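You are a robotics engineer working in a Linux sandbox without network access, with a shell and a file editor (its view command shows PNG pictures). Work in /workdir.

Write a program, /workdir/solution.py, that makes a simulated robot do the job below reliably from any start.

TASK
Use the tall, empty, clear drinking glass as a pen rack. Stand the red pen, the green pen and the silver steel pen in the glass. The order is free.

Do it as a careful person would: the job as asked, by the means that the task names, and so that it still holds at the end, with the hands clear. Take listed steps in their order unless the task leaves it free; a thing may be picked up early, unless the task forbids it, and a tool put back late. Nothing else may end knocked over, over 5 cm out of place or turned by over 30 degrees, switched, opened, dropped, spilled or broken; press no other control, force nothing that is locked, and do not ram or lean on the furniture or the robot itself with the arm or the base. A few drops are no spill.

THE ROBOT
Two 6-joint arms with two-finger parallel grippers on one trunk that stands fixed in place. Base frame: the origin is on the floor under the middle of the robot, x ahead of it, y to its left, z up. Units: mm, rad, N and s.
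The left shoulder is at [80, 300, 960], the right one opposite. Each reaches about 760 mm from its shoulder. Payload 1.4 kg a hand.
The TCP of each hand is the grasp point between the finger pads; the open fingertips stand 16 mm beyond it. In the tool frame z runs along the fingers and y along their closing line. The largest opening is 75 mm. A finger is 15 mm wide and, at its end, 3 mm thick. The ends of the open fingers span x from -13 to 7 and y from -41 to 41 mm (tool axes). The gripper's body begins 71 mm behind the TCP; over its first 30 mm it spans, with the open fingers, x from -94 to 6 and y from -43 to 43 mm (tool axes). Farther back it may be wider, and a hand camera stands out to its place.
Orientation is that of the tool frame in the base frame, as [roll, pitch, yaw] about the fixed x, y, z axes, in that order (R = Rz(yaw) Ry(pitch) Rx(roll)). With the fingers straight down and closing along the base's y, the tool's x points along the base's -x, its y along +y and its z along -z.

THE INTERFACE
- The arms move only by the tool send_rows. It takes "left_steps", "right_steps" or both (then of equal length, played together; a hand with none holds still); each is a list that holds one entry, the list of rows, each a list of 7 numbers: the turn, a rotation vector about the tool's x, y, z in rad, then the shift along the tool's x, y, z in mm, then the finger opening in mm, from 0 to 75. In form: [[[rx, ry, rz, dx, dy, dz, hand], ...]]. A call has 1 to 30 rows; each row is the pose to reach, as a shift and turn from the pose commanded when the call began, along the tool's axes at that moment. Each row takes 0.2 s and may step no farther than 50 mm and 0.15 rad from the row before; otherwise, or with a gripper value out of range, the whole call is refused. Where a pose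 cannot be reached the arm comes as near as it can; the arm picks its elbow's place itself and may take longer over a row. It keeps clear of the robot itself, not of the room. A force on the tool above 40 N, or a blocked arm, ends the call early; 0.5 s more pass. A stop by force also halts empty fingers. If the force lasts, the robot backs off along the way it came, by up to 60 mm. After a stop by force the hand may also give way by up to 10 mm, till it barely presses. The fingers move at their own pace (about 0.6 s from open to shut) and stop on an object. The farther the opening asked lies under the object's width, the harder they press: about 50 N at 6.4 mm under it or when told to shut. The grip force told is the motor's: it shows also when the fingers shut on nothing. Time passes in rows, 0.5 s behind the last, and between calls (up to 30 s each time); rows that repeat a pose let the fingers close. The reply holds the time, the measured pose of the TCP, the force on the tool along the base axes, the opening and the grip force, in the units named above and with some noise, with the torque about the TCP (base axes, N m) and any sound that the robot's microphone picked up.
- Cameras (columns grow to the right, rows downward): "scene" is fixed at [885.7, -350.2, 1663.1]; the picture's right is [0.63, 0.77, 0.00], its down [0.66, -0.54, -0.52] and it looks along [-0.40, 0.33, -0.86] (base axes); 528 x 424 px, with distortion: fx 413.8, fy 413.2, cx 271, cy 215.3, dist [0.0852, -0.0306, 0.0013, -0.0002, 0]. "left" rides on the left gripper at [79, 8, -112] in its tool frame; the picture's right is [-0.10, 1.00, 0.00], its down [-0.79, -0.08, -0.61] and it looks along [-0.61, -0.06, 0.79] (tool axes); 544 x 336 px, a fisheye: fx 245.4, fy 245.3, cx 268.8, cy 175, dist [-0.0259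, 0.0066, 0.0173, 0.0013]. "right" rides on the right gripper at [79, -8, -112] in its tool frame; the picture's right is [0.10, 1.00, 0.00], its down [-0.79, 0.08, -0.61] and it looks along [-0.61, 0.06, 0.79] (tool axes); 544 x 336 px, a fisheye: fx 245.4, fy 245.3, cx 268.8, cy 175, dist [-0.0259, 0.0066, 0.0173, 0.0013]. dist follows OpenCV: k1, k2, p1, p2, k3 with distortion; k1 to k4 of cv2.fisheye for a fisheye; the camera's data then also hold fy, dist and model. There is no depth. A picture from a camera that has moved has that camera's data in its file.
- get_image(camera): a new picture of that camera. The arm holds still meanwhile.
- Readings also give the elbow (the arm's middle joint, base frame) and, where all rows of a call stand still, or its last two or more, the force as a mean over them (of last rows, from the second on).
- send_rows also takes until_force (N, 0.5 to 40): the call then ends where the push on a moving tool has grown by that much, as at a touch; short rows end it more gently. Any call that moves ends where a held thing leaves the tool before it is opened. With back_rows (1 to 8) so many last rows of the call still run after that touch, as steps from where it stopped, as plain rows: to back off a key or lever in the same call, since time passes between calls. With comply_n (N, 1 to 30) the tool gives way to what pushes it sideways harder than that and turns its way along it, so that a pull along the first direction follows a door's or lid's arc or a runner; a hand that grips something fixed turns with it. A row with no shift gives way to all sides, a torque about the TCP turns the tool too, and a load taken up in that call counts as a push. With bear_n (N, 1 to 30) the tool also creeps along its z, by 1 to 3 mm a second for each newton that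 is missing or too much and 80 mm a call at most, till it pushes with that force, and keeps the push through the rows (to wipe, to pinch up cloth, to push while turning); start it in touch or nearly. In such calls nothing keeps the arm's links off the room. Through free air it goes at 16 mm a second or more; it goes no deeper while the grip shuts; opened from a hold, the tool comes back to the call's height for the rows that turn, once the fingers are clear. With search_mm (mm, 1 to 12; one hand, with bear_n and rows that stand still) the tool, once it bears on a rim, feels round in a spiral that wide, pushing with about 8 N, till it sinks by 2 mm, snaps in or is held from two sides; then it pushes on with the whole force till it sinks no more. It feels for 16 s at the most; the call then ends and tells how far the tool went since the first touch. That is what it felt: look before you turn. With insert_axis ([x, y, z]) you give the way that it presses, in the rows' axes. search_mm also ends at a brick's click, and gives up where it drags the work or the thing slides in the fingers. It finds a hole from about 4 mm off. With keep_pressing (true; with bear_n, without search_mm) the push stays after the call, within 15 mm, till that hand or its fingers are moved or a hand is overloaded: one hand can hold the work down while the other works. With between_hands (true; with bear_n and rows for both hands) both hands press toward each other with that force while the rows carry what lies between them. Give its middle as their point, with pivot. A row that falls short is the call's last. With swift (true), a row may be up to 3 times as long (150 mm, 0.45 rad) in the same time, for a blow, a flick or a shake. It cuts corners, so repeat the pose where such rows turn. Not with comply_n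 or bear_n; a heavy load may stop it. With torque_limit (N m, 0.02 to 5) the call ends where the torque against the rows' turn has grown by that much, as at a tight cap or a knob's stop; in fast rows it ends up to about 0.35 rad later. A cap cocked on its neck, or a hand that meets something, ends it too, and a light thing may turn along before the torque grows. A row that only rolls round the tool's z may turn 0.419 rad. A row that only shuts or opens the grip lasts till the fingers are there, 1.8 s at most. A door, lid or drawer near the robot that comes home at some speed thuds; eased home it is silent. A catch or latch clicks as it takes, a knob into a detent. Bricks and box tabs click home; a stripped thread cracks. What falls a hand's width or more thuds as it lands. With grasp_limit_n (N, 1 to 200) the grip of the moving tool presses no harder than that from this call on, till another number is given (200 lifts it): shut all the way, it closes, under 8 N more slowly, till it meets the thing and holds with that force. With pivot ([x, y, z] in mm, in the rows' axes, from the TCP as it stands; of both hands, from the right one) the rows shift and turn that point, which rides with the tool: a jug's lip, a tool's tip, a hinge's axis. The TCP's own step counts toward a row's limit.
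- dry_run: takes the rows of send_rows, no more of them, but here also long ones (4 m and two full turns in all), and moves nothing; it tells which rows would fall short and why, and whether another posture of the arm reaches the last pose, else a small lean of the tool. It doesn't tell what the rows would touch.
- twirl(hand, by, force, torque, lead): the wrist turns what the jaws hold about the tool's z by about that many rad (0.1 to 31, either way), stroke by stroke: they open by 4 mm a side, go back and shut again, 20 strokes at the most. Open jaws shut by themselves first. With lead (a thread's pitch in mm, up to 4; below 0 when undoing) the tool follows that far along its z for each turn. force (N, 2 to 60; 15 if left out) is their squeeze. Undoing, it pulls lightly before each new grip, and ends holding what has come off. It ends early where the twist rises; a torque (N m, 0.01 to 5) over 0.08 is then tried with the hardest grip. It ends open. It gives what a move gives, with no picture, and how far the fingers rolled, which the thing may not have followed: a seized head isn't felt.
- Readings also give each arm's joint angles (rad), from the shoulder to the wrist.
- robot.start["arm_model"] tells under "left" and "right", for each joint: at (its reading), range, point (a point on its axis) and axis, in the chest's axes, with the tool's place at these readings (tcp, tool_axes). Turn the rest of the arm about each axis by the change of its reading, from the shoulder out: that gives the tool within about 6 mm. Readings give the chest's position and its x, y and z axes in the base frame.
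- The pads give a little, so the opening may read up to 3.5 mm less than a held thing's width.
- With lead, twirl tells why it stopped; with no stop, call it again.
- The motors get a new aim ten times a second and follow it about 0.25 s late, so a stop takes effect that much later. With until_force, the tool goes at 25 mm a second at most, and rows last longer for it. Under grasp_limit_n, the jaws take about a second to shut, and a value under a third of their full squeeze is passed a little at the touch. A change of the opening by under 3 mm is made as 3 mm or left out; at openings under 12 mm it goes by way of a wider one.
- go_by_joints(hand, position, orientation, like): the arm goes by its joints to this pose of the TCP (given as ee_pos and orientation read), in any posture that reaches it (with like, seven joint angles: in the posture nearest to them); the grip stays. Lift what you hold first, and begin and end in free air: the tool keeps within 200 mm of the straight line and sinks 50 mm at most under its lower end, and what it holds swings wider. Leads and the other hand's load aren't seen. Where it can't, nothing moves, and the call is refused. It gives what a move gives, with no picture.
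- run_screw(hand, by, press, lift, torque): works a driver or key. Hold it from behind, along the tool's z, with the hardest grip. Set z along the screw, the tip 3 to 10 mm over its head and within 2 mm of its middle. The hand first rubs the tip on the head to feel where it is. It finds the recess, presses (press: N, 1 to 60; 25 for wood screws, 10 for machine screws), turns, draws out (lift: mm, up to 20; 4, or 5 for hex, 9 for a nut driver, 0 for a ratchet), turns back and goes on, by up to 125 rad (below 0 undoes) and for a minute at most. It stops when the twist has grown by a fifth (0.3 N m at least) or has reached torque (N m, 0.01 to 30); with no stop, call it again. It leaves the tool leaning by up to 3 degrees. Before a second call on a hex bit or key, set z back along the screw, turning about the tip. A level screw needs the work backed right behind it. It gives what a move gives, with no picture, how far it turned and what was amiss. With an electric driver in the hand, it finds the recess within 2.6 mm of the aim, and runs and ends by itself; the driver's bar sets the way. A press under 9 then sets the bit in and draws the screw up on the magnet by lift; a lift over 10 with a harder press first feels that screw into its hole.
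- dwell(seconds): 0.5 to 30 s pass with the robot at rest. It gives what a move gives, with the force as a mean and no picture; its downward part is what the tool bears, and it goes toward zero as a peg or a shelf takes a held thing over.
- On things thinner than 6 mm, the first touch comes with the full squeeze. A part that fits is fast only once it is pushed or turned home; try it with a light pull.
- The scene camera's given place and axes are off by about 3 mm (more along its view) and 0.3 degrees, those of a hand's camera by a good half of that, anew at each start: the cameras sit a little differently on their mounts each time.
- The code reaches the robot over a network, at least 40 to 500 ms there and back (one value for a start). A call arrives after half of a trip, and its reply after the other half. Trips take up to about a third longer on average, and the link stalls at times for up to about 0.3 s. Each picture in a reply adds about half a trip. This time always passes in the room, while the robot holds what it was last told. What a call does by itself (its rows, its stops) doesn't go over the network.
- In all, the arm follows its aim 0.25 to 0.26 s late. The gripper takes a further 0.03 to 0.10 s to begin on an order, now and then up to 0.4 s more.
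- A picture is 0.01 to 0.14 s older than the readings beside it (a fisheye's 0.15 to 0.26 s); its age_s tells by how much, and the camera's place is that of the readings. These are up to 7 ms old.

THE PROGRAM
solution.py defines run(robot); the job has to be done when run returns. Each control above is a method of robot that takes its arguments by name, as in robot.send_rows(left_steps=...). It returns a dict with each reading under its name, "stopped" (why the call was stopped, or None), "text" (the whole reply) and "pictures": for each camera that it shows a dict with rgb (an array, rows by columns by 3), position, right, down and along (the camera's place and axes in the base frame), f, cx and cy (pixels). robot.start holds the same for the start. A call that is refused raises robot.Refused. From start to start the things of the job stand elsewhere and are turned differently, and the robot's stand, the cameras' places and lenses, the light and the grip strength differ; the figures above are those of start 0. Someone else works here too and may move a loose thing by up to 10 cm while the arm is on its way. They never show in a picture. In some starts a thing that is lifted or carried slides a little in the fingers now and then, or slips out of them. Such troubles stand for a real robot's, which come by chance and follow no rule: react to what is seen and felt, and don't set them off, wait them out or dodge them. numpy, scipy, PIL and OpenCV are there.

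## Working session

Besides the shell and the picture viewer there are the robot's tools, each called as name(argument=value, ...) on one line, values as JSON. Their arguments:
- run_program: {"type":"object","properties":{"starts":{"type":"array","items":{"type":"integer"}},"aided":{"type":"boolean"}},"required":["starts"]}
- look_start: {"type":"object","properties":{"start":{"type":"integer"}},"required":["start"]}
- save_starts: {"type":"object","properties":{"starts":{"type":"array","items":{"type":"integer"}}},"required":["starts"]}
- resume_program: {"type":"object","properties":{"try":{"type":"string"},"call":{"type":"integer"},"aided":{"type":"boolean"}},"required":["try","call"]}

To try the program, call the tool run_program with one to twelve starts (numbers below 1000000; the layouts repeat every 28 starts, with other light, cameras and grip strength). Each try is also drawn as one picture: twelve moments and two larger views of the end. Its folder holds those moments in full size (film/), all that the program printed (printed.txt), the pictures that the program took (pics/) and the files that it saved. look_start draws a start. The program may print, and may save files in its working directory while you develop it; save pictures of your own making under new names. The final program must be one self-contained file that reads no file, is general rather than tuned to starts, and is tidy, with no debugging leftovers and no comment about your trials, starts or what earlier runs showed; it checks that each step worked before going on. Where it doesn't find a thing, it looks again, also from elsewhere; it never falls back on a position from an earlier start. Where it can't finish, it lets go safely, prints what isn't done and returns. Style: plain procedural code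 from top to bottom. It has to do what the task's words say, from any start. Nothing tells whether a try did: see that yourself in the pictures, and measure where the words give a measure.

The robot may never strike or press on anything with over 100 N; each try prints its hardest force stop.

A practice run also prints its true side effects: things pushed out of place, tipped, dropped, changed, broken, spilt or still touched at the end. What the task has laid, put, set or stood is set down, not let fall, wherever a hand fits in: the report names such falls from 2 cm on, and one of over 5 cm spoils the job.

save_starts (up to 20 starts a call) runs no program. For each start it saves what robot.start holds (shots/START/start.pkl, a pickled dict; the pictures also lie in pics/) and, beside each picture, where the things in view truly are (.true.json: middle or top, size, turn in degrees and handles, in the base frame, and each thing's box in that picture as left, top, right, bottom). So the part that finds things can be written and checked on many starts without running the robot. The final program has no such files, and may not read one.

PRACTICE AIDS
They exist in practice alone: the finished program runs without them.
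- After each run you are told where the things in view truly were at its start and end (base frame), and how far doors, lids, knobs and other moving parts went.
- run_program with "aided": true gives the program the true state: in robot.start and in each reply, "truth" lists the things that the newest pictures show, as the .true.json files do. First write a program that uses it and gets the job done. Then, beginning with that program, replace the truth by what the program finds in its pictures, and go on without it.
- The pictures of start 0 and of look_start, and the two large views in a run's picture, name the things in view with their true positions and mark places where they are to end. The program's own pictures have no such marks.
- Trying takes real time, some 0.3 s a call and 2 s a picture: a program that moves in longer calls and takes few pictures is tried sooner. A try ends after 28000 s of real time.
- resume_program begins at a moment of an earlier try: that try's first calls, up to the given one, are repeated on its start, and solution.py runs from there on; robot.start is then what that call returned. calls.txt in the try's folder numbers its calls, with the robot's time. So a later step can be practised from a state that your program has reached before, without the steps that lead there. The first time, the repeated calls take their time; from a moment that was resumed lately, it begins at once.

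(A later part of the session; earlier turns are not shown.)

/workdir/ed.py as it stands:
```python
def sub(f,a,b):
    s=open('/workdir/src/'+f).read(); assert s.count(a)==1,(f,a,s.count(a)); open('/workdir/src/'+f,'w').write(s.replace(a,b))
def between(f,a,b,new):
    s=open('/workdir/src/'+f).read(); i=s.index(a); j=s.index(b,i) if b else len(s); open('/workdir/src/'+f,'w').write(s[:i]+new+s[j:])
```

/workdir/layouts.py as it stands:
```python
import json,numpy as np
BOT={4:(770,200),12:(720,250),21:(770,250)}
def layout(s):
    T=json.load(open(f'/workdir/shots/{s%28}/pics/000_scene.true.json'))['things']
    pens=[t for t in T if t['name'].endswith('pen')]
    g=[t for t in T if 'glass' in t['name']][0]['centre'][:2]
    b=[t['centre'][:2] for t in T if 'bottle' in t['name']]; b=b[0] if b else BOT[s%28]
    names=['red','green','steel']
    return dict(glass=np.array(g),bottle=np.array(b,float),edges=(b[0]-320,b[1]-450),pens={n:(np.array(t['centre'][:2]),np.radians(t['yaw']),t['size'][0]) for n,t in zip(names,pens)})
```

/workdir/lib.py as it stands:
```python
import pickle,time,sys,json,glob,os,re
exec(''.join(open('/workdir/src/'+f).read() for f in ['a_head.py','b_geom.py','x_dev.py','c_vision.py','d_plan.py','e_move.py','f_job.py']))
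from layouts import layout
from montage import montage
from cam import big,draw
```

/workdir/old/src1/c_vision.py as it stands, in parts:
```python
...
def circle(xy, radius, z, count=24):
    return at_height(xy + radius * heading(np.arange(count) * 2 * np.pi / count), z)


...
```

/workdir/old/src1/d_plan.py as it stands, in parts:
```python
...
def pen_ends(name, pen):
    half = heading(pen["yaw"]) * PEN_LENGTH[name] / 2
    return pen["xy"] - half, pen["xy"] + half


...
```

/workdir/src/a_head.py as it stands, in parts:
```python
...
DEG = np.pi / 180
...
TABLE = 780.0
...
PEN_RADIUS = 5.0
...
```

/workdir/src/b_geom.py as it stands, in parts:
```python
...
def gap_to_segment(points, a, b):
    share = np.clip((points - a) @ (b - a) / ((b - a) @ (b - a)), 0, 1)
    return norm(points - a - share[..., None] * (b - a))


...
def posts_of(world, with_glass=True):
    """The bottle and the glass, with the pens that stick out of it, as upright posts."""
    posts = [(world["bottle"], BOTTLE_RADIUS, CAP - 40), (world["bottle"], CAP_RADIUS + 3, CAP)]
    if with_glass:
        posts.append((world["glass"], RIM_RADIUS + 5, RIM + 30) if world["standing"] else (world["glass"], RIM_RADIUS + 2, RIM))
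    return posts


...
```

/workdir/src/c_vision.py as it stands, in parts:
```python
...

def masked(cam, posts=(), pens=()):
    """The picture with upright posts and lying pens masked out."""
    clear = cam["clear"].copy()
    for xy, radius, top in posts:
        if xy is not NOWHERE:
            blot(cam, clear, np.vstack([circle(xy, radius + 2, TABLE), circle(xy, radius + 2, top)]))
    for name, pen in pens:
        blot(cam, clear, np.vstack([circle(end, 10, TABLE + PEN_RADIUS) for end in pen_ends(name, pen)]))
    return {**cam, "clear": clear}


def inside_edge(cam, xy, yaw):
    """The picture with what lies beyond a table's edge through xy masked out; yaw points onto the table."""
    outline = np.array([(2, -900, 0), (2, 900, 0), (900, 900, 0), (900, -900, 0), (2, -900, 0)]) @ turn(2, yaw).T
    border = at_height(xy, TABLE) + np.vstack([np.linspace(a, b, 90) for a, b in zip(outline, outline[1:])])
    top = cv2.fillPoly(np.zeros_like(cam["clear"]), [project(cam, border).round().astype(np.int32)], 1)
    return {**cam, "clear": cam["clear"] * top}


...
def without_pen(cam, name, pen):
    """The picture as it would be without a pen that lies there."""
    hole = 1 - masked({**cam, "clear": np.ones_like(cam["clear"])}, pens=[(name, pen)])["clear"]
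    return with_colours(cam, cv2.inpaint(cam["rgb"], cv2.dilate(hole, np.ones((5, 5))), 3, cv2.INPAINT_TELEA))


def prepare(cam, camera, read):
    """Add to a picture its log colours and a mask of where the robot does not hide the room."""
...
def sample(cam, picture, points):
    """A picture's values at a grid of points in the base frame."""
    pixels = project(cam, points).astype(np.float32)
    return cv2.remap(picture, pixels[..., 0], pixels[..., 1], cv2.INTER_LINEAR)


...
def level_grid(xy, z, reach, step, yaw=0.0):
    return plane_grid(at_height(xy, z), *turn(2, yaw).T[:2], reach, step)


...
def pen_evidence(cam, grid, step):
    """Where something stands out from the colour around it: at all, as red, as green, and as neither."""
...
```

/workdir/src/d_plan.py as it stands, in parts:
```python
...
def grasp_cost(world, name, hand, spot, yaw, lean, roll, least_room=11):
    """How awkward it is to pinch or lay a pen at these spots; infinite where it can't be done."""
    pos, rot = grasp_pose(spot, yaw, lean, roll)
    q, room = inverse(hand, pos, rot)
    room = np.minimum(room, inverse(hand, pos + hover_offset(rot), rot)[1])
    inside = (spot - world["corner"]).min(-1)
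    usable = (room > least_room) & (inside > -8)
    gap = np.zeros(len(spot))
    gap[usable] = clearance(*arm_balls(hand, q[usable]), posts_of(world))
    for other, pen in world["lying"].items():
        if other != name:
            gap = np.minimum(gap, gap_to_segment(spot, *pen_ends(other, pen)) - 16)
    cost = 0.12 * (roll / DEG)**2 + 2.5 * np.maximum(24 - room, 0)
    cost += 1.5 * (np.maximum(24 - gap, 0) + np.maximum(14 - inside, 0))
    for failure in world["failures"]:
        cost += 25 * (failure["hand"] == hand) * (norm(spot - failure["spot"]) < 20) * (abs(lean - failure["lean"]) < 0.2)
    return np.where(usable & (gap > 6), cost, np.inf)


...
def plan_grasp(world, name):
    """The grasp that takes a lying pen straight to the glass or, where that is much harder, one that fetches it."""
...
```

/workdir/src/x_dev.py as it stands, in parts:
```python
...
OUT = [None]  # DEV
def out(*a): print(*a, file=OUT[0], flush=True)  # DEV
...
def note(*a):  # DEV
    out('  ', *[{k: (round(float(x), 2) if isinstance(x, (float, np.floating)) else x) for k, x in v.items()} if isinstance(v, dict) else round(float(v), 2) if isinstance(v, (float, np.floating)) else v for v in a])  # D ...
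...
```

View /workdir/tmp/m1.png

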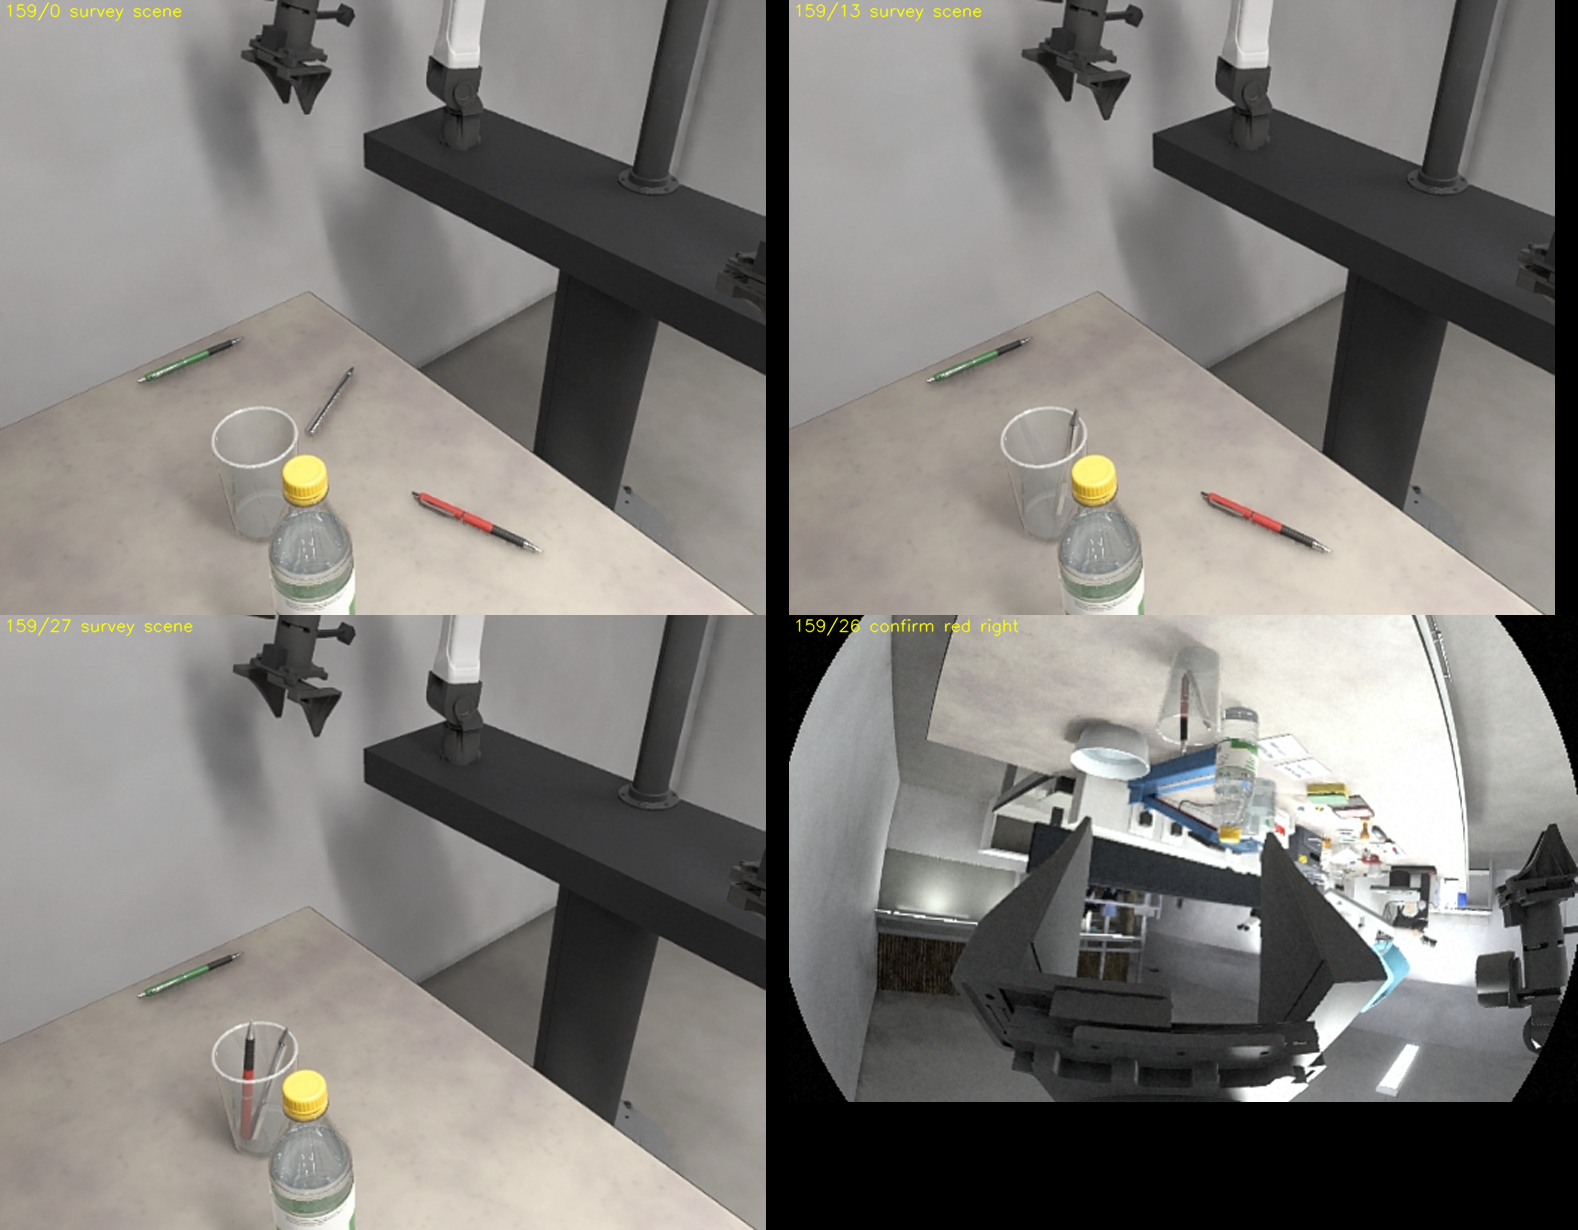

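```bash
cd /workdir; export OMP_NUM_THREADS=1; python - <<'E'
from lib import *
OUT[0]=sys.stdout
L=pickle.load(open('runs/014_start159/log.pkl','rb'))
w=L[27]['world']
for xy in ([654,-173.],[659,-161.]):
  for yaw in (2.98,3.09):
    for withsteel in (0,1):
        w['lying']={'green':{'xy':np.array(xy),'yaw':yaw}}
        if withsteel: w['lying']['steel']={'xy':np.array([668,-156.]),'yaw':3.02}
        note(xy,yaw,withsteel,plan_grasp(w,'green'))
E
cat tmp/plantest.py tmp/pentest.py
```

```text
   [654, -173.0] 2.98 0 {'name': 'green', 'hand': 'right', 'flip': 0.0, 'skew': 0.0, 'lean': -0.61, 'roll': 0.0, 'ahead': 71.0, 'fetch': True, 'cost': 21.29}
   [654, -173.0] 2.98 1 {'name': 'green', 'hand': 'right', 'flip': 0.0, 'skew': 0.0, 'lean': 0.0, 'roll': 0.0, 'ahead': 116.0, 'fetch': False, 'cost': inf}
   [654, -173.0] 3.09 0 {'name': 'green', 'hand': 'right', 'flip': 0.0, 'skew': 0.0, 'lean': -0.61, 'roll': 0.0, 'ahead': 71.0, 'fetch': True, 'cost': 21.29}
   [654, -173.0] 3.09 1 {'name': 'green', 'hand': 'right', 'flip': 0.0, 'skew': 0.0, 'lean': 0.0, 'roll': 0.0, 'ahead': 116.0, 'fetch': False, 'cost': inf}
   [659, -161.0] 2.98 0 {'name': 'green', 'hand': 'right', 'flip': 0.0, 'skew': 0.0, 'lean': -0.7, 'roll': 0.0, 'ahead': 71.0, 'fetch': True, 'cost': 21.79}
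   [659, -161.0] 2.98 1 {'name': 'green', 'hand': 'right', 'flip': 0.0, 'skew': 0.0, 'lean': 0.0, 'roll': 0.0, 'ahead': 116.0, 'fetch': False, 'cost': inf}
   [659, -161.0] 3.09 0 {'name': 'green', 'hand': 'right', 'flip': 0.0, 'skew': 0.0, 'lean': -0.61, 'roll': 0.0, 'ahead': 71.0, 'fetch': True, 'cost': 21.29}
   [659, -161.0] 3.09 1 {'name': 'green', 'hand': 'right', 'flip': 0.0, 'skew': 0.0, 'lean': 0.0, 'roll': 0.0, 'ahead': 116.0, 'fetch': False, 'cost': inf}
import sys; sys.path.insert(0,'.')
from lib import *
from multiprocessing import Pool
def one(s):
    L=layout(s); t=time.time(); out=[]
    w=dict(glass=L['glass'],bottle=L['bottle'],corner=np.array(L['edges'])+[8,3],standing={},fetches=dict.fromkeys(PEN_LENGTH,0),failures=[],lying={n:dict(xy=v[0],yaw=v[1]) for n,v in L['pens'].items()})
    sc=pickle.load(open(f'shots/{s}/start.pkl','rb'))['pictures']['scene']
    for n in PEN_LENGTH:
        o=n[0]+':'
        for k in range(3):
            g=plan_grasp(w,n)
            if np.isinf(g['cost']): o+=' FAIL'; break
            pose=pinch_pose(g,w['lying'][n]); q,room=inverse(g['hand'],*pose); room=min(room,inverse(g['hand'],pose[0]+hover_offset(pose[1]),pose[1])[1])
            o+=' %s%s k%d l%d r%d c%d m%d'%('F' if g['fetch'] else '',g['hand'][0],round(g['skew']/DEG),round(g['lean']/DEG),round(g['roll']/DEG),g['cost'],room)
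            if g['fetch']:
                c,(pos,rot)=plan_laying(w,g,free_places(w,n)); m=pos+rot@on_held_pen(g['lean'],g['ahead']-PEN_LENGTH[n]/2); d=rot@(on_held_pen(g['lean'],1)-on_held_pen(g['lean'],0))
                w['lying'][n]=dict(xy=m[:2],yaw=np.arctan2(d[1],d[0])); w['fetches'][n]+=1
            else:
                e=entry_for(w,g); tip=on_held_pen(g['lean'],g['ahead'])
                d=e['rot']@(tip-on_held_pen(g['lean'],0))
                try: wp=plan_watching(w,OTHER[g['hand']],[pose,e['pose']],[sc['position']])
                except Setback: wp=None
                o+=' [s%d h%d m%d w%s]'%(round(np.arccos(-unit(d)[2])/DEG),e['lift'],inverse(g['hand'],*e['pose'])[1],'NONE' if wp is None else int(norm(wp[0]+wp[1]@HAND_CAMERA-at_height(w['glass'],RIM+20))))
                w['standing'][n]=e['way']; del w['lying'][n]; break
        out.append(o.ljust(60))
    return '%2d '%s+'|'.join(out)+'%.0fs'%(time.time()-t)
with Pool(2) as p:
    for o in p.imap(one,range(28)): print(o,flush=True)
import sys; sys.path.insert(0,'.')
from lib import *
from multiprocessing import Pool
cv2.setNumThreads(1)
def one(s):
    d=pickle.load(open(f'shots/{s}/start.pkl','rb')); L=layout(s); t=time.time()
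    cam=prepare(d['pictures']['scene'],'scene',d)
    corner=np.nan_to_num(find_corner(cam),nan=-350)
    w=dict(glass=L['glass'],bottle=L['bottle'],corner=corner,standing={},lying={},doubts={n:[] for n in PEN_LENGTH})
    for n in ('red','green','steel'): w['lying'][n]=search_table(cam,w,n,corner)
    P=w['lying']; t=time.time()-t
    c2=masked(cam,pens=[(n,dict(xy=v[0],yaw=v[1])) for n,v in L['pens'].items()]+list(P.items()))
    P2={n:search_table(c2,w,n,corner) for n in PEN_LENGTH}
    return [(s,n,P[n]['xy']-L['pens'][n][0],((P[n]['yaw']-L['pens'][n][1])/DEG+90)%(360 if n!='steel' else 180)-90,P[n]['score'],P2[n]['score'],P2[n]['xy']-L['edges'],t) for n in PEN_LENGTH]
if __name__=='__main__':
    with Pool(2) as p:
        R=sum(p.map(one,range(int(sys.argv[1]),int(sys.argv[2]))),[])
    for n in PEN_LENGTH:
        Q=[r for r in R if r[1]==n]; Q.sort(key=lambda r:r[4]-r[5]-(norm(r[2])>25)-(abs(r[3])>6))
        for r in Q[:9]: print(r[0],n,r[2].round(),'%.0f  %.2f/%.2f'%r[3:6],r[6].round(),'%.1fs'%r[7])
        print(np.percentile([r[4] for r in Q],[0,2,5,25,50,100]),np.percentile([r[5] for r in Q],[0,50,75,95,98,100]),np.percentile([norm(r[2]) for r in Q],[50,90,98,100]))
```

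```bash
cd /workdir; export OMP_NUM_THREADS=1; python - <<'E'
from lib import *
OUT[0]=sys.stdout
L=pickle.load(open('runs/014_start159/log.pkl','rb'))
e=L[27]; w=e['world']; cam=prepare(e['cam'],'scene',e['read'])
w['lying']={'green':{'xy':np.array([654,-173.]),'yaw':3.0}}
c=w['corner']
cam2=masked(masked(inside_edge(inside_edge(cam,c,0.0),c,np.pi/2),pens=w['lying'].items()),posts_of(w))
grid=level_grid(np.array([654,-150.]),TABLE+5,(130,90),1.0)
ev=pen_evidence(cam2,grid,1.0)
a=sample(cam,cam['rgb'],grid)[...,::-1]
b=np.clip(ev['steel']*200+100,0,255).astype(np.uint8)
cv2.imwrite('tmp/m1.png',cv2.resize(np.hstack([a,np.dstack([b]*3)]),None,fx=3,fy=3))
E
```

```text
(no output)
```

View /workdir/tmp/m1.png

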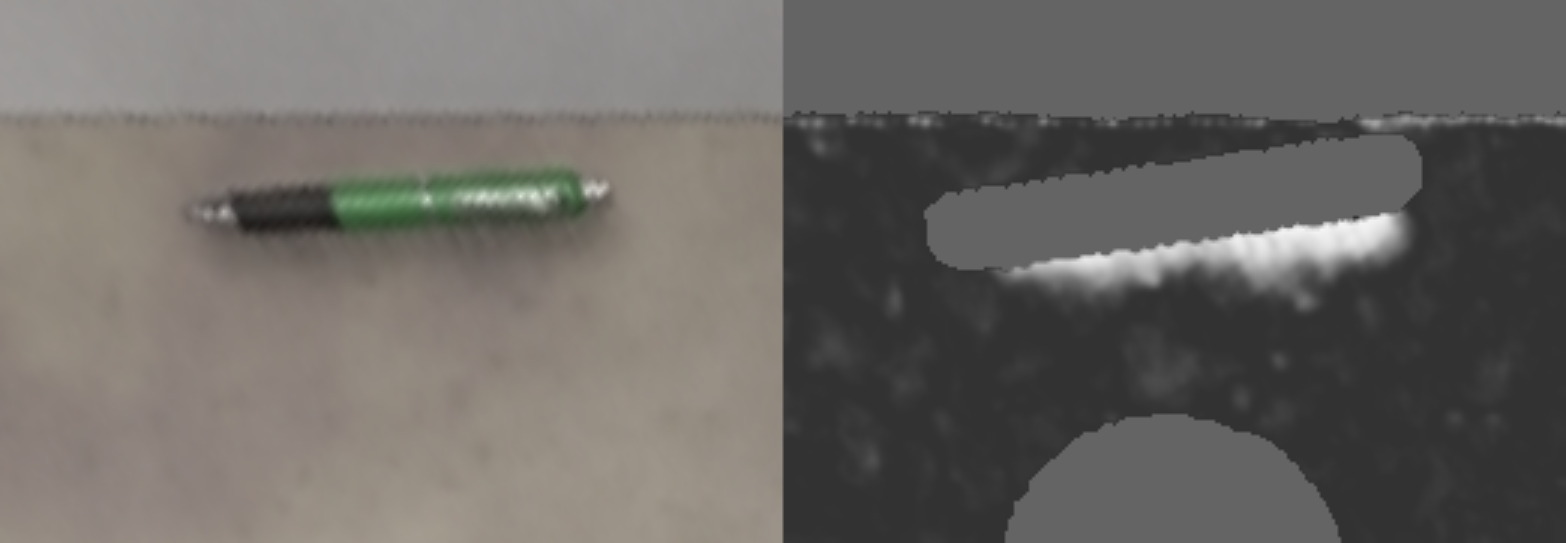

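```bash
cd /workdir; export OMP_NUM_THREADS=1; python - <<'E'
from ed import *
sub('c_vision.py','''def masked(cam, posts=(), pens=()):
    """The picture with upright posts and lying pens masked out."""''','''def masked(cam, posts=(), pens=(), shade=8):
    """The picture with upright posts and lying pens masked out, and so much of the shade beside those pens."""''')
sub('c_vision.py','''circle(end, 10, TABLE + PEN_RADIUS)''','''circle(end, 10 + shade, TABLE + PEN_RADIUS)''')
sub('c_vision.py','''pens=[(name, pen)])["clear"]''','''pens=[(name, pen)], shade=0)["clear"]''')
sub('d_plan.py','''    for other, pen in world["lying"].items():
        if other != name:
            gap = np.minimum(gap, gap_to_segment(spot, *pen_ends(other, pen)) - 16)
    cost = 0.12 * (roll / DEG)**2 + 2.5 * np.maximum(24 - room, 0)
    cost += 1.5 * (np.maximum(24 - gap, 0) + np.maximum(14 - inside, 0))
''','''    cost = 0.12 * (roll / DEG)**2 + 2.5 * np.maximum(24 - room, 0)
    cost += 1.5 * (np.maximum(24 - gap, 0) + np.maximum(14 - inside, 0))
    for other, pen in world["lying"].items():
        if other != name:
            cost += np.interp(gap_to_segment(spot, *pen_ends(other, pen)), [0, 20, 24, 40], [250, 150, 24, 0])
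''')
E
d=runs/014_start161; cat $d/printed.txt | head -40; grep -n 'Once more\|afresh\|^--' $d/dev.txt | cut -c1-150 | head -100
```

```text
Starting afresh: the steel pen is not seen between the fingers
Once more: the steel pen is held up in the glass
Starting afresh: the left hand was stopped: stopped in row 15 (left hand): the arm was blocked; the commanded pose is now the measured one
Once more: the left hand was stopped: stopped in row 1 (left hand): the arm was blocked; the commanded pose is now the measured one
Once more: the left hand was stopped: stopped in row 4 (left hand): the arm was blocked; the commanded pose is now the measured one
Once more: the left hand was stopped: stopped in row 1 (left hand): the arm was blocked; the commanded pose is now the measured one
Starting afresh: the steel pen does not go into the glass
Once more: the steel pen is held up in the glass
Starting afresh: the left hand was stopped: stopped in row 15 (left hand): the arm was blocked; the commanded pose is now the measured one
Once more: the pen has slipped out of the left hand
Starting afresh: the pen has slipped out of the left hand
The steel pen stands in the glass.
The red pen stands in the glass.
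The green pen stands in the glass.
3:-- survey
11:-- hover steel
19:-- touch steel
36:-- shut steel
43:-- lay steel
61:-- survey
69:-- watch
76:-- hover steel
84:-- touch steel
98:Starting afresh: the steel pen is not seen between the fingers
103:-- survey
111:-- watch
118:-- hover steel
126:-- touch steel
141:-- shut steel
147:-- lifted
150:-- above steel
166:-- bottom steel
179:Once more: the steel pen is held up in the glass
182:Starting afresh: the left hand was stopped: stopped in row 15 (left hand): the arm was blocked; the commanded pose is now the measured one
183:-- lay steel
202:-- survey
210:-- watch
217:-- hover steel
225:-- touch steel
241:-- shut steel
247:-- lifted
250:-- above steel
268:Once more: the left hand was stopped: stopped in row 1 (left hand): the arm was blocked; the commanded pose is now the measured one
273:-- lifted
276:-- above steel
279:Once more: the left hand was stopped: stopped in row 4 (left hand): the arm was blocked; the commanded pose is now the measured one
280:-- lifted
283:-- above steel
301:Once more: the left hand was stopped: stopped in row 1 (left hand): the arm was blocked; the commanded pose is now the measured one
304:Starting afresh: the steel pen does not go into the glass
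305:-- lay steel
323:-- survey
331:-- watch
338:-- hover steel
346:-- touch steel
361:-- shut steel
367:-- lifted
370:-- above steel
386:-- bottom steel
399:Once more: the steel pen is held up in the glass
402:Starting afresh: the left hand was stopped: stopped in row 15 (left hand): the arm was blocked; the commanded pose is now the measured one
403:-- lay steel
418:-- survey
426:-- watch
433:-- hover steel
441:-- touch steel
456:-- shut steel
462:-- lifted
465:-- above steel
481:-- bottom steel
496:-- release steel
502:-- confirm steel
509:-- survey
517:-- hover red
526:-- touch red
543:-- shut red
550:-- lay red
568:-- survey
576:-- watch
583:-- hover red
591:-- touch red
606:-- shut red
612:-- lifted
615:-- above red
635:-- bottom red
652:-- release red
657:-- confirm red
664:-- survey
672:-- hover green
680:-- touch green
695:-- shut green
702:-- lay green
717:-- survey
725:-- watch
732:-- hover green
740:-- touch green
756:-- shut green
762:-- lifted
765:-- above green
768:Once more: the pen has slipped out of the left hand
769:Starting afresh: the pen has slipped out of the left hand
772:-- survey
780:-- watch
787:-- hover green
795:-- touch green
810:-- shut green
816:-- lifted
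819:-- above green
836:-- bottom green
854:-- release green
860:-- confirm green
867:-- survey
```

```bash
cd /workdir; d=runs/014_start161; sed -n '76,98p;103,182p;247,304p' $d/dev.txt | sed -e "s/('pen'[^)]*)//g; s/array//g; s/  */ /g" | cut -c1-230
```

```text
-- hover steel
 l t 72.7 23 [ 187.4 -262.1 -112.7] [-4.1 6. 0.1] at [498.7, 144.5, 843.4] F [-3.7, 1.0, -0.1] open 40.0 0.1 
 l t 73.5 1 [ 4.1 -6. -0.1] [ 1.1 -0.7 0.5] at [503.9, 137.8, 843.8] F [-5.3, 1.3, 0.7] open 40.0 0.1 
 pic 6 left ('drink', [775, 114, 838], 12, 0) ('steel', [497, 68, 785], -89, 0)
 edge 6.0 0.9 1.5
 edge nan 0.0 81.0
 hover {'xy': ([493.5, 83. ]), 'yaw': 4.75, 'score': 0.58} [-11. -7.5] 0.0
 close {'xy': ([495.33, 69.83]), 'yaw': 4.73, 'score': 0.83} [ 1.83 -13.17] -1.0 13.2
-- touch steel
 l t 75.0 2 [ -9.4 -19.9 -0.5] [ 2.8 -0.8 -0.9] at [497.3, 117.1, 842.4] F [1.0, -0.2, 1.7] open 40.0 0.0 
 l t 76.0 2 [ -1.9 -2. -20. ] [0.8 0.1 5.1] at [496.2, 115.2, 827.5] F [0.7, 1.0, 1.1] open 40.0 0.0 
 l t 76.8 1 [ 0. 0. -9.7] [ 0.1 -0.2 -0.8] at [496.3, 115.0, 817.0] F [-1.3, 0.4, 1.9] open 40.0 0.1 
 l t 77.5 1 [ 0. -0. -6.] [ 0.2 -0.7 0.6] at [496.5, 114.3, 811.6] F [0.6, 0.4, 2.0] open 40.0 0.0 
 l t 78.3 1 [-0. 0. -6.] [-0.5 0.1 -0.4] at [496.0, 114.4, 805.2] F [-2.1, 1.4, 2.7] open 40.0 0.0 
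 l t 79.1 1 [ 0. 0. -6.] [-0.1 -0.1 -0.5] at [495.9, 114.3, 798.7] F [3.3, -0.4, 1.5] open 40.0 0.1 
 l t 79.9 1 [ 0. -0. -6.] [0.6 0. 0.5] at [496.5, 114.3, 793.2] F [0.1, 0.5, 2.6] open 40.0 0.1 
 l t 80.7 1 [-0. 0. -6.] [ 0. -0.1 5.9] at [496.5, 114.2, 793.1] F [-0.5, 1.0, 3.6] open 40.0 0.5 
 l t 81.4 1 [ 0. -0. -6.] [ 0.1 -0.1 6. ] at [496.6, 114.1, 793.1] F [-1.3, 2.0, 7.6] open 40.3 0.7 
 pic 7 left ('drink', [775, 114, 838], 12, 0) ('steel', [553, 87, 785], -88, 0)
 edge -6.0 0.1 3.0
 edge nan 0.0 87.0
 close {'xy': ([459.09, 37.59]), 'yaw': 4.73, 'score': 0.64} [-36.24 -32.24] 0.0 31.6
Starting afresh: the steel pen is not seen between the fingers
-- survey
 pic 8 scene ('drink', [775, 114, 838], 12, 0) ('steel', [553, 87, 785], -88, 0)
 bottle [770. 256.] 0.73 [ 462. -184.]
 glass [774.5 126. ] 0.45
 red {'xy': ([569., 341.]), 'yaw': 3.02, 'score': 0.73}
 green {'xy': ([586. , -57.5]), 'yaw': 0.4, 'score': 0.75}
 steel {'xy': ([557.5, 109.5]), 'yaw': 1.68, 'score': 0.68}
 {'name': 'steel', 'hand': 'left', 'flip': 3.14, 'skew': 0.0, 'lean': 0.26, 'roll': 0.0, 'ahead': 103.0, 'fetch': False, 'cost': 20.15}
-- watch
 r t 102.3 19 [194.4 361.7 148. ] [-3.1 -1.6 1.9] at [501.0, -36.8, 1110.4] F [2.7, 0.9, 2.8] open 74.9 0.1 
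 r t 103.3 2 [ 0. -0. -0.] [-0.1 0.3 -0.2] at [500.9, -36.5, 1110.2] F [-0.9, -2.7, -0.9] open 74.9 0.2 
 pic 9 right ('drink', [775, 114, 838], 12, 0) ('steel', [553, 87, 785], -88, 0)
 pic 10 scene ('drink', [775, 114, 838], 12, 0) ('steel', [553, 87, 785], -88, 0)
 glass 0.45 [0. 0.] 0.45
 aimed [ 9. -10. 4.] 4.0 0.53 0.27
-- hover steel
 l t 114.6 23 [ 237.7 -242. -121.2] [-5.3 3.9 1.4] at [547.2, 161.2, 844.7] F [-8.5, 1.5, -0.4] open 40.0 0.1 
 l t 115.5 1 [ 5.3 -3.9 -1.4] [0.3 0.1 0.1] at [552.8, 157.4, 843.4] F [-5.1, 0.7, 1.6] open 40.0 0.0 
 pic 11 left ('drink', [775, 114, 838], 12, 0) ('steel', [553, 87, 785], -88, 0)
 edge 6.0 0.64 1.5
 edge nan 0.0 81.0
 hover {'xy': ([551.5, 107.5]), 'yaw': 1.61, 'score': 0.59} [-6. -2.] -4.0
 close {'xy': ([552.57, 87.13]), 'yaw': 1.62, 'score': 0.86} [ 1.07 -20.37] 1.0 20.4
-- touch steel
 l t 116.9 2 [ -2.7 -22.3 -0.1] [ 0. -2.3 0.8] at [550.1, 132.8, 844.1] F [-3.3, 0.5, 0.7] open 40.0 0.1 
 l t 117.9 2 [ 0. 0. -20.] [ 3.1 -0.8 3.2] at [553.2, 132.0, 827.3] F [2.9, 0.2, 1.7] open 40.0 0.1 
 l t 118.7 1 [-2.1 -0.4 -9.5] [ 0.5 0.6 -0.3] at [551.6, 132.2, 817.5] F [4.9, 0.0, 1.2] open 40.0 0.1 
 l t 119.5 1 [ 0. 0. -6.] [ 0.1 -0.2 0.4] at [551.7, 132.0, 811.9] F [4.5, 0.0, 1.6] open 40.0 0.1 
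 l t 120.2 1 [ 0. -0. -6.] [-1. -0.1 0.3] at [550.7, 131.9, 806.2] F [-3.3, 1.1, 2.6] open 40.0 0.1 
 l t 121.0 1 [ 0. 0. -6.] [ 1.2 -0.3 -0.1] at [551.9, 131.6, 800.1] F [0.4, 0.3, 1.0] open 40.0 0.0 
 l t 121.8 1 [ 0. 0. -6.] [-0.3 0.2 -0.1] at [551.6, 131.8, 794.0] F [1.1, 0.4, 0.9] open 40.0 0.1 
 l t 122.6 1 [-0. 0. -6.] [ 0.1 -0.3 5.7] at [551.7, 131.5, 793.7] F [0.4, 1.0, 4.0] open 40.0 0.1 
 l t 123.4 1 [ 0. -0. -6.] [-0.1 0.1 5.9] at [551.6, 131.6, 793.6] F [0.5, 1.2, 6.5] open 40.3 0.3 
 pic 12 left ('drink', [775, 114, 838], 12, 0) ('steel', [553, 87, 785], -88, 0)
 edge 3.0 0.74 1.0
 edge nan 0.0 87.0
 close {'xy': ([556.5 , 88.54]), 'yaw': 1.62, 'score': 0.9} [3.93 1.41] 0.0 -1.2
 miss -1.28 2.46 0.0 True 4.18
-- shut steel
 l t 124.8 2 [ 0. -0. -0.] [-2.7 0. -0.6] at [548.9, 131.6, 793.0] F [-2.2, 1.3, 6.6] open 26.3 0.6 
 l t 126.0 2 [-0. -0. 0.] [-1.7 -0.2 -0.5] at [547.2, 131.4, 792.5] F [-3.1, 2.3, 5.7] open 16.4 0.5 
 l t 127.1 2 [ 0. -0. -0.] [ 4.8 -0.9 -0.6] at [552.0, 130.5, 791.9] F [-1.5, 0.6, 3.9] open 11.2 50.4 
 l t 128.1 2 [ 0. -0. 20.] [ -2.9 0.7 -19.8] at [549.1, 131.2, 792.1] F [-8.3, 2.0, -0.3] open 11.2 49.9 
 l t 129.5 4 [ 2.5 3.2 45.2] [-5.3 -1.7 -7.4] at [546.3, 132.7, 829.9] F [-5.3, 0.9, -1.7] open 11.2 49.7 
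-- lifted
 pic 13 scene ('drink', [775, 114, 838], 12, 0) ('steel', [541, 86, 822], -88, 7)
 glass 0.45 [0. 0.] 0.45
-- above steel
 [-0.72 0.69] 12.53 17.12
 l t 136.5 30 [207.8 4.8 239.6] [-2.4 0.6 17.2] at [751.7, 138.1, 1086.7] F [-8.4, 2.0, -2.5] open 11.2 50.4 
 l t 137.4 1 [ -1.3 0.3 -16.5] [-3.8 0.5 13.8] at [749.1, 138.3, 1066.8] F [2.9, -0.5, 0.6] open 11.2 49.6 
 l t 138.4 2 [ 3.8 -0.5 -13.8] [ 0.7 -0.1 4.1] at [753.6, 137.7, 1057.1] F [-0.5, 0.6, 0.9] open 11.2 50.0 
 pic 14 scene ('drink', [775, 114, 838], 12, 0) ('steel', [753, 129, 1043], -21, 106)
 glass 0.49 [0. 0.] 0.49
 pic 15 right ('drink', [775, 114, 838], 12, 0) ('steel', [753, 129, 1043], -21, 106)
 held [0.64 0.71] [-7.5 7.5 34.5] [8.82 3.02 0.59]
 centre [-2.46 3.89 68.74] 9.62
 l t 141.0 6 [ 13.5 -0.2 -67.6] [ 0.2 -0.7 -6.8] at [767.3, 136.8, 982.7] F [11.9, -3.5, 0.8] open 11.2 50.1 
 pic 16 scene ('drink', [775, 114, 838], 12, 0) ('steel', [764, 122, 989], -46, 100)
 glass 0.48 [0. 0.] 0.48
 pic 17 right ('drink', [775, 114, 838], 12, 0) ('steel', [761, 123, 978], -49, 99)
 held [0.52 0.58] [ 3. -1.5 21. ] [5.97 3.4 0.24]
 centre [ 2.46 -0.98 14.02] 6.94
-- bottom steel
 l t 142.7 2 [ -1.7 0.7 -20. ] [ 0.1 -0.2 13.1] at [765.7, 137.3, 975.8] F [-0.2, -0.1, 1.6] open 11.2 49.7 
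 l t 143.5 1 [-1.4 0.5 -6. ] [-0.5 0. -3.3] at [763.8, 137.8, 966.5] F [-1.8, 0.5, -0.1] open 11.2 50.4 
 l t 144.5 2 [ 0. -0. -20.] [ 2.6 -0.8 -0. ] at [766.4, 137.0, 946.5] F [-4.2, 0.4, 1.0] open 11.2 50.1 
 l t 145.5 2 [ 0. 0. -20.] [0.1 0. 2.7] at [766.5, 137.0, 929.2] F [-1.6, 0.1, 1.8] open 11.2 49.9 
 l t 146.4 2 [ 0. -0. -20.] [ 0.2 -0.2 -1.4] at [766.7, 136.8, 907.8] F [0.5, -1.1, 1.2] open 11.2 49.9 
 l t 147.4 2 [ 0. 0. -20.] [ 0. -0.1 -1.4] at [766.7, 136.7, 886.4] F [-1.3, 0.7, 1.5] open 11.2 50.1 
 l t 148.2 1 [-0. 0. -7.3] [0.1 0.1 1.8] at [766.8, 136.8, 880.9] F [-6.4, 1.1, 1.5] open 11.2 50.2 
 l t 149.0 1 [ 0. -0. -6.] [ 1. -0.3 4.1] at [767.8, 136.5, 879.0] F [2.5, -1.9, 1.7] open 11.2 50.0 
 l t 150.0 1 [ 0. 0. -6.] [ 0.7 -0.8 4.8] at [768.5, 135.7, 877.8] F [-2.4, 0.6, 3.9] open 11.2 50.0 
 l t 150.7 1 [ 0. 0. -6.] [ 2.4 -0.1 5.8] at [770.9, 135.6, 877.6] F [-2.1, 0.0, 2.5] open 11.2 50.1 
 l t 151.9 2 [-0. -0. 12.] [ 0.2 0.3 -11.3] at [771.1, 135.9, 878.3] F [6.2, -2.5, -1.4] open 11.2 50.2 
 height 41.16 12.53
Once more: the steel pen is held up in the glass
 l t 152.9 2 [-0. 0. 20.] [ -3. 0.5 -19.1] at [768.1, 136.4, 879.2] F [-0.9, -1.2, -2.2] open 11.2 50.3 
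 l t 157.0 15 [-13.5 2.9 167.9] [ -0.3 1.5 -39.1] at [754.3, 140.8, 1008.0] F [5.4, -0.7, -1.8] open 11.2 50.0 stopped in row 15 (left hand): the arm was blocked; the commanded pose is now the measured one 
Starting afresh: the left hand was stopped: stopped in row 15 (left hand): the arm was blocked; the commanded pose is now the measured one
-- lifted
 pic 23 scene ('drink', [775, 114, 838], 12, 0) ('steel', [530, 222, 824], -72, 9)
 glass 0.46 [0. 0.] 0.46
-- above steel
 [-0.72 0.69] 13.46 18.23
 l t 231.9 30 [ 172.4 -110. 254.8] [-5.1 1.1 10.8] at [688.5, 152.0, 1097.2] F [-10.0, 1.3, -2.0] open 11.2 49.5 
 l t 233.3 4 [ 59.3 -13.2 -34.4] [-3.6 -0.7 16.1] at [749.4, 137.0, 1068.2] F [-12.5, 2.7, -2.7] open 11.2 50.1 
 l t 234.3 2 [ 3.6 0.7 -16.1] [0.9 0.1 0.4] at [753.9, 137.8, 1052.5] F [-2.6, 0.6, -0.1] open 11.2 49.7 
 pic 24 scene ('drink', [775, 114, 838], 12, 0) ('steel', [754, 126, 1041], -20, 107)
 glass 0.48 [0. 0.] 0.48
 pic 25 right ('drink', [775, 114, 838], 12, 0) ('steel', [754, 126, 1041], -20, 107)
 held [0.58 0.65] [-6. 7.5 30. ] [ 5.06 -4.68 0.84]
 centre [-1.16 4.57 60.43] 6.85
 l t 236.9 6 [ 7.8 -10.2 -59.2] [ 0.4 1.6 -1.9] at [762.1, 129.2, 991.4] F [-3.5, 1.7, 1.1] open 11.2 49.9 
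 pic 26 scene ('drink', [775, 114, 838], 12, 0) ('steel', [759, 123, 975], -8, 101)
 glass 0.42 [ 1.5 -1.5] 0.42
 pic 27 right ('drink', [775, 114, 838], 12, 0) ('steel', [759, 123, 975], -8, 101)
 held [0.56 0.59] [1.5 9. 4.5] [6.2 5.46 0.08]
 centre [ 1.97 10.36 2.61] 8.13
 l t 238.7 2 [ 2.4 -5.7 -1.7] [ -0.9 -0.1 -11.9] at [763.6, 123.4, 977.8] F [-2.2, -0.1, -0.8] open 11.2 49.6 
 l t 239.9 1 [-1.8 0.8 5. ] [ -4.4 -0.4 -43. ] at [757.4, 123.8, 939.8] F [-7.1, 2.0, -1.8] open 11.2 50.3 stopped in row 1 (left hand): the arm was blocked; the commanded pose is now the measured one 
Once more: the left hand was stopped: stopped in row 1 (left hand): the arm was blocked; the commanded pose is now the measured one
 l t 240.9 2 [-5.9 1.4 18.3] [ 6.6 0.3 43.9] at [758.1, 125.5, 1002.0] F [6.8, -0.9, 1.0] open 11.2 50.2 
 l t 242.5 5 [-17.8 2.4 44.9] [ 1.1 0.3 -33.5] at [741.4, 128.2, 1013.4] F [8.6, -1.3, -0.4] open 11.2 50.0 
 l t 243.9 4 [-13. 2.6 27.4] [ -3.9 1.1 -10.2] at [724.5, 131.9, 1030.6] F [-11.3, 3.2, -4.6] open 11.2 49.6 
 l t 245.2 4 [-1.5 0.2 7.4] [ 1.7 0.5 20.6] at [724.7, 132.6, 1058.6] F [6.9, -1.1, 2.7] open 11.2 50.1 
-- lifted
 pic 28 scene ('drink', [775, 114, 838], 12, 0) ('steel', [708, 126, 1032], -52, 93)
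 glass 0.46 [0. 0.] 0.46
-- above steel
 [-0.72 0.69] 13.46 18.23
 l t 247.5 4 [28.3 5.1 -6.5] [-6.1 -2.8 19.5] at [746.9, 134.9, 1071.6] F [-15.3, 3.5, -3.9] open 11.2 50.4 stopped in row 4 (left hand): the arm was blocked; the commanded pose is now the measured one 
Once more: the left hand was stopped: stopped in row 4 (left hand): the arm was blocked; the commanded pose is now the measured one
-- lifted
 pic 29 scene ('drink', [775, 114, 838], 12, 0) ('steel', [716, 130, 980], -27, 100)
 glass 0.44 [0. 0.] 0.44
-- above steel
 [-0.72 0.69] 13.46 18.23
 l t 248.8 2 [ 6.1 2.8 -19.5] [ -0.4 -1.4 -23.7] at [752.6, 136.3, 1028.4] F [-2.6, -0.8, -2.4] open 11.2 49.8 
 l t 249.6 1 [ 0.4 1.4 11.8] [ 2. -0. 2.7] at [755.0, 137.7, 1042.9] F [1.8, -0.1, -0.4] open 11.2 49.9 
 pic 30 scene ('drink', [775, 114, 838], 12, 0) ('steel', [753, 125, 1029], -23, 104)
 glass 0.48 [0. 0.] 0.48
 pic 31 right ('drink', [775, 114, 838], 12, 0) ('steel', [753, 126, 1029], -23, 104)
 held [0.57 0.66] [-7.5 4.5 25.5] [ 5.1 -4.73 0.61]
 centre [-6.13 1.63 45.44] 5.15
 l t 251.8 4 [ 9.8 -7.6 -44.8] [ 0.5 3.3 14.9] at [765.3, 133.4, 1013.0] F [6.8, 0.0, 1.9] open 11.2 50.2 
 l t 252.7 1 [-0.5 -3.3 -7.4] [-1.2 0.1 -0.2] at [763.6, 130.2, 1005.4] F [1.9, -0.1, 0.7] open 11.2 50.4 
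 pic 32 scene ('drink', [775, 114, 838], 12, 0) ('steel', [760, 125, 989], -8, 101)
 glass 0.47 [0. 0.] 0.47
 pic 33 right ('drink', [775, 114, 838], 12, 0) ('steel', [760, 125, 989], -8, 101)
 held [0.58 0.64] [ 1.5 10.5 4.5] [4.78 4.63 0.05]
 centre [ 1.16 10.08 11.86] 6.83
 l t 254.5 2 [ 2.7 -6. -11.4] [ -0.4 0.9 -22.8] at [765.9, 125.1, 971.2] F [5.5, -0.9, 0.5] open 11.2 50.3 
 l t 255.7 1 [-2.8 -0.2 10.4] [ 2.9 0.4 21.1] at [766.0, 125.3, 1002.7] F [10.5, -1.8, 2.0] open 11.2 50.1 stopped in row 1 (left hand): the arm was blocked; the commanded pose is now the measured one 
Once more: the left hand was stopped: stopped in row 1 (left hand): the arm was blocked; the commanded pose is now the measured one
 l t 256.7 2 [-6.4 1.5 17.7] [ -0.9 0.7 -16.6] at [758.7, 127.5, 1003.8] F [-6.0, 1.9, -3.3] open 11.2 49.7 
 l t 258.3 5 [-13.5 2.8 41.5] [-0.4 0. 12.5] at [744.8, 130.3, 1057.8] F [-8.8, 2.8, -4.9] open 11.2 50.2 
Starting afresh: the steel pen does not go into the glass
```

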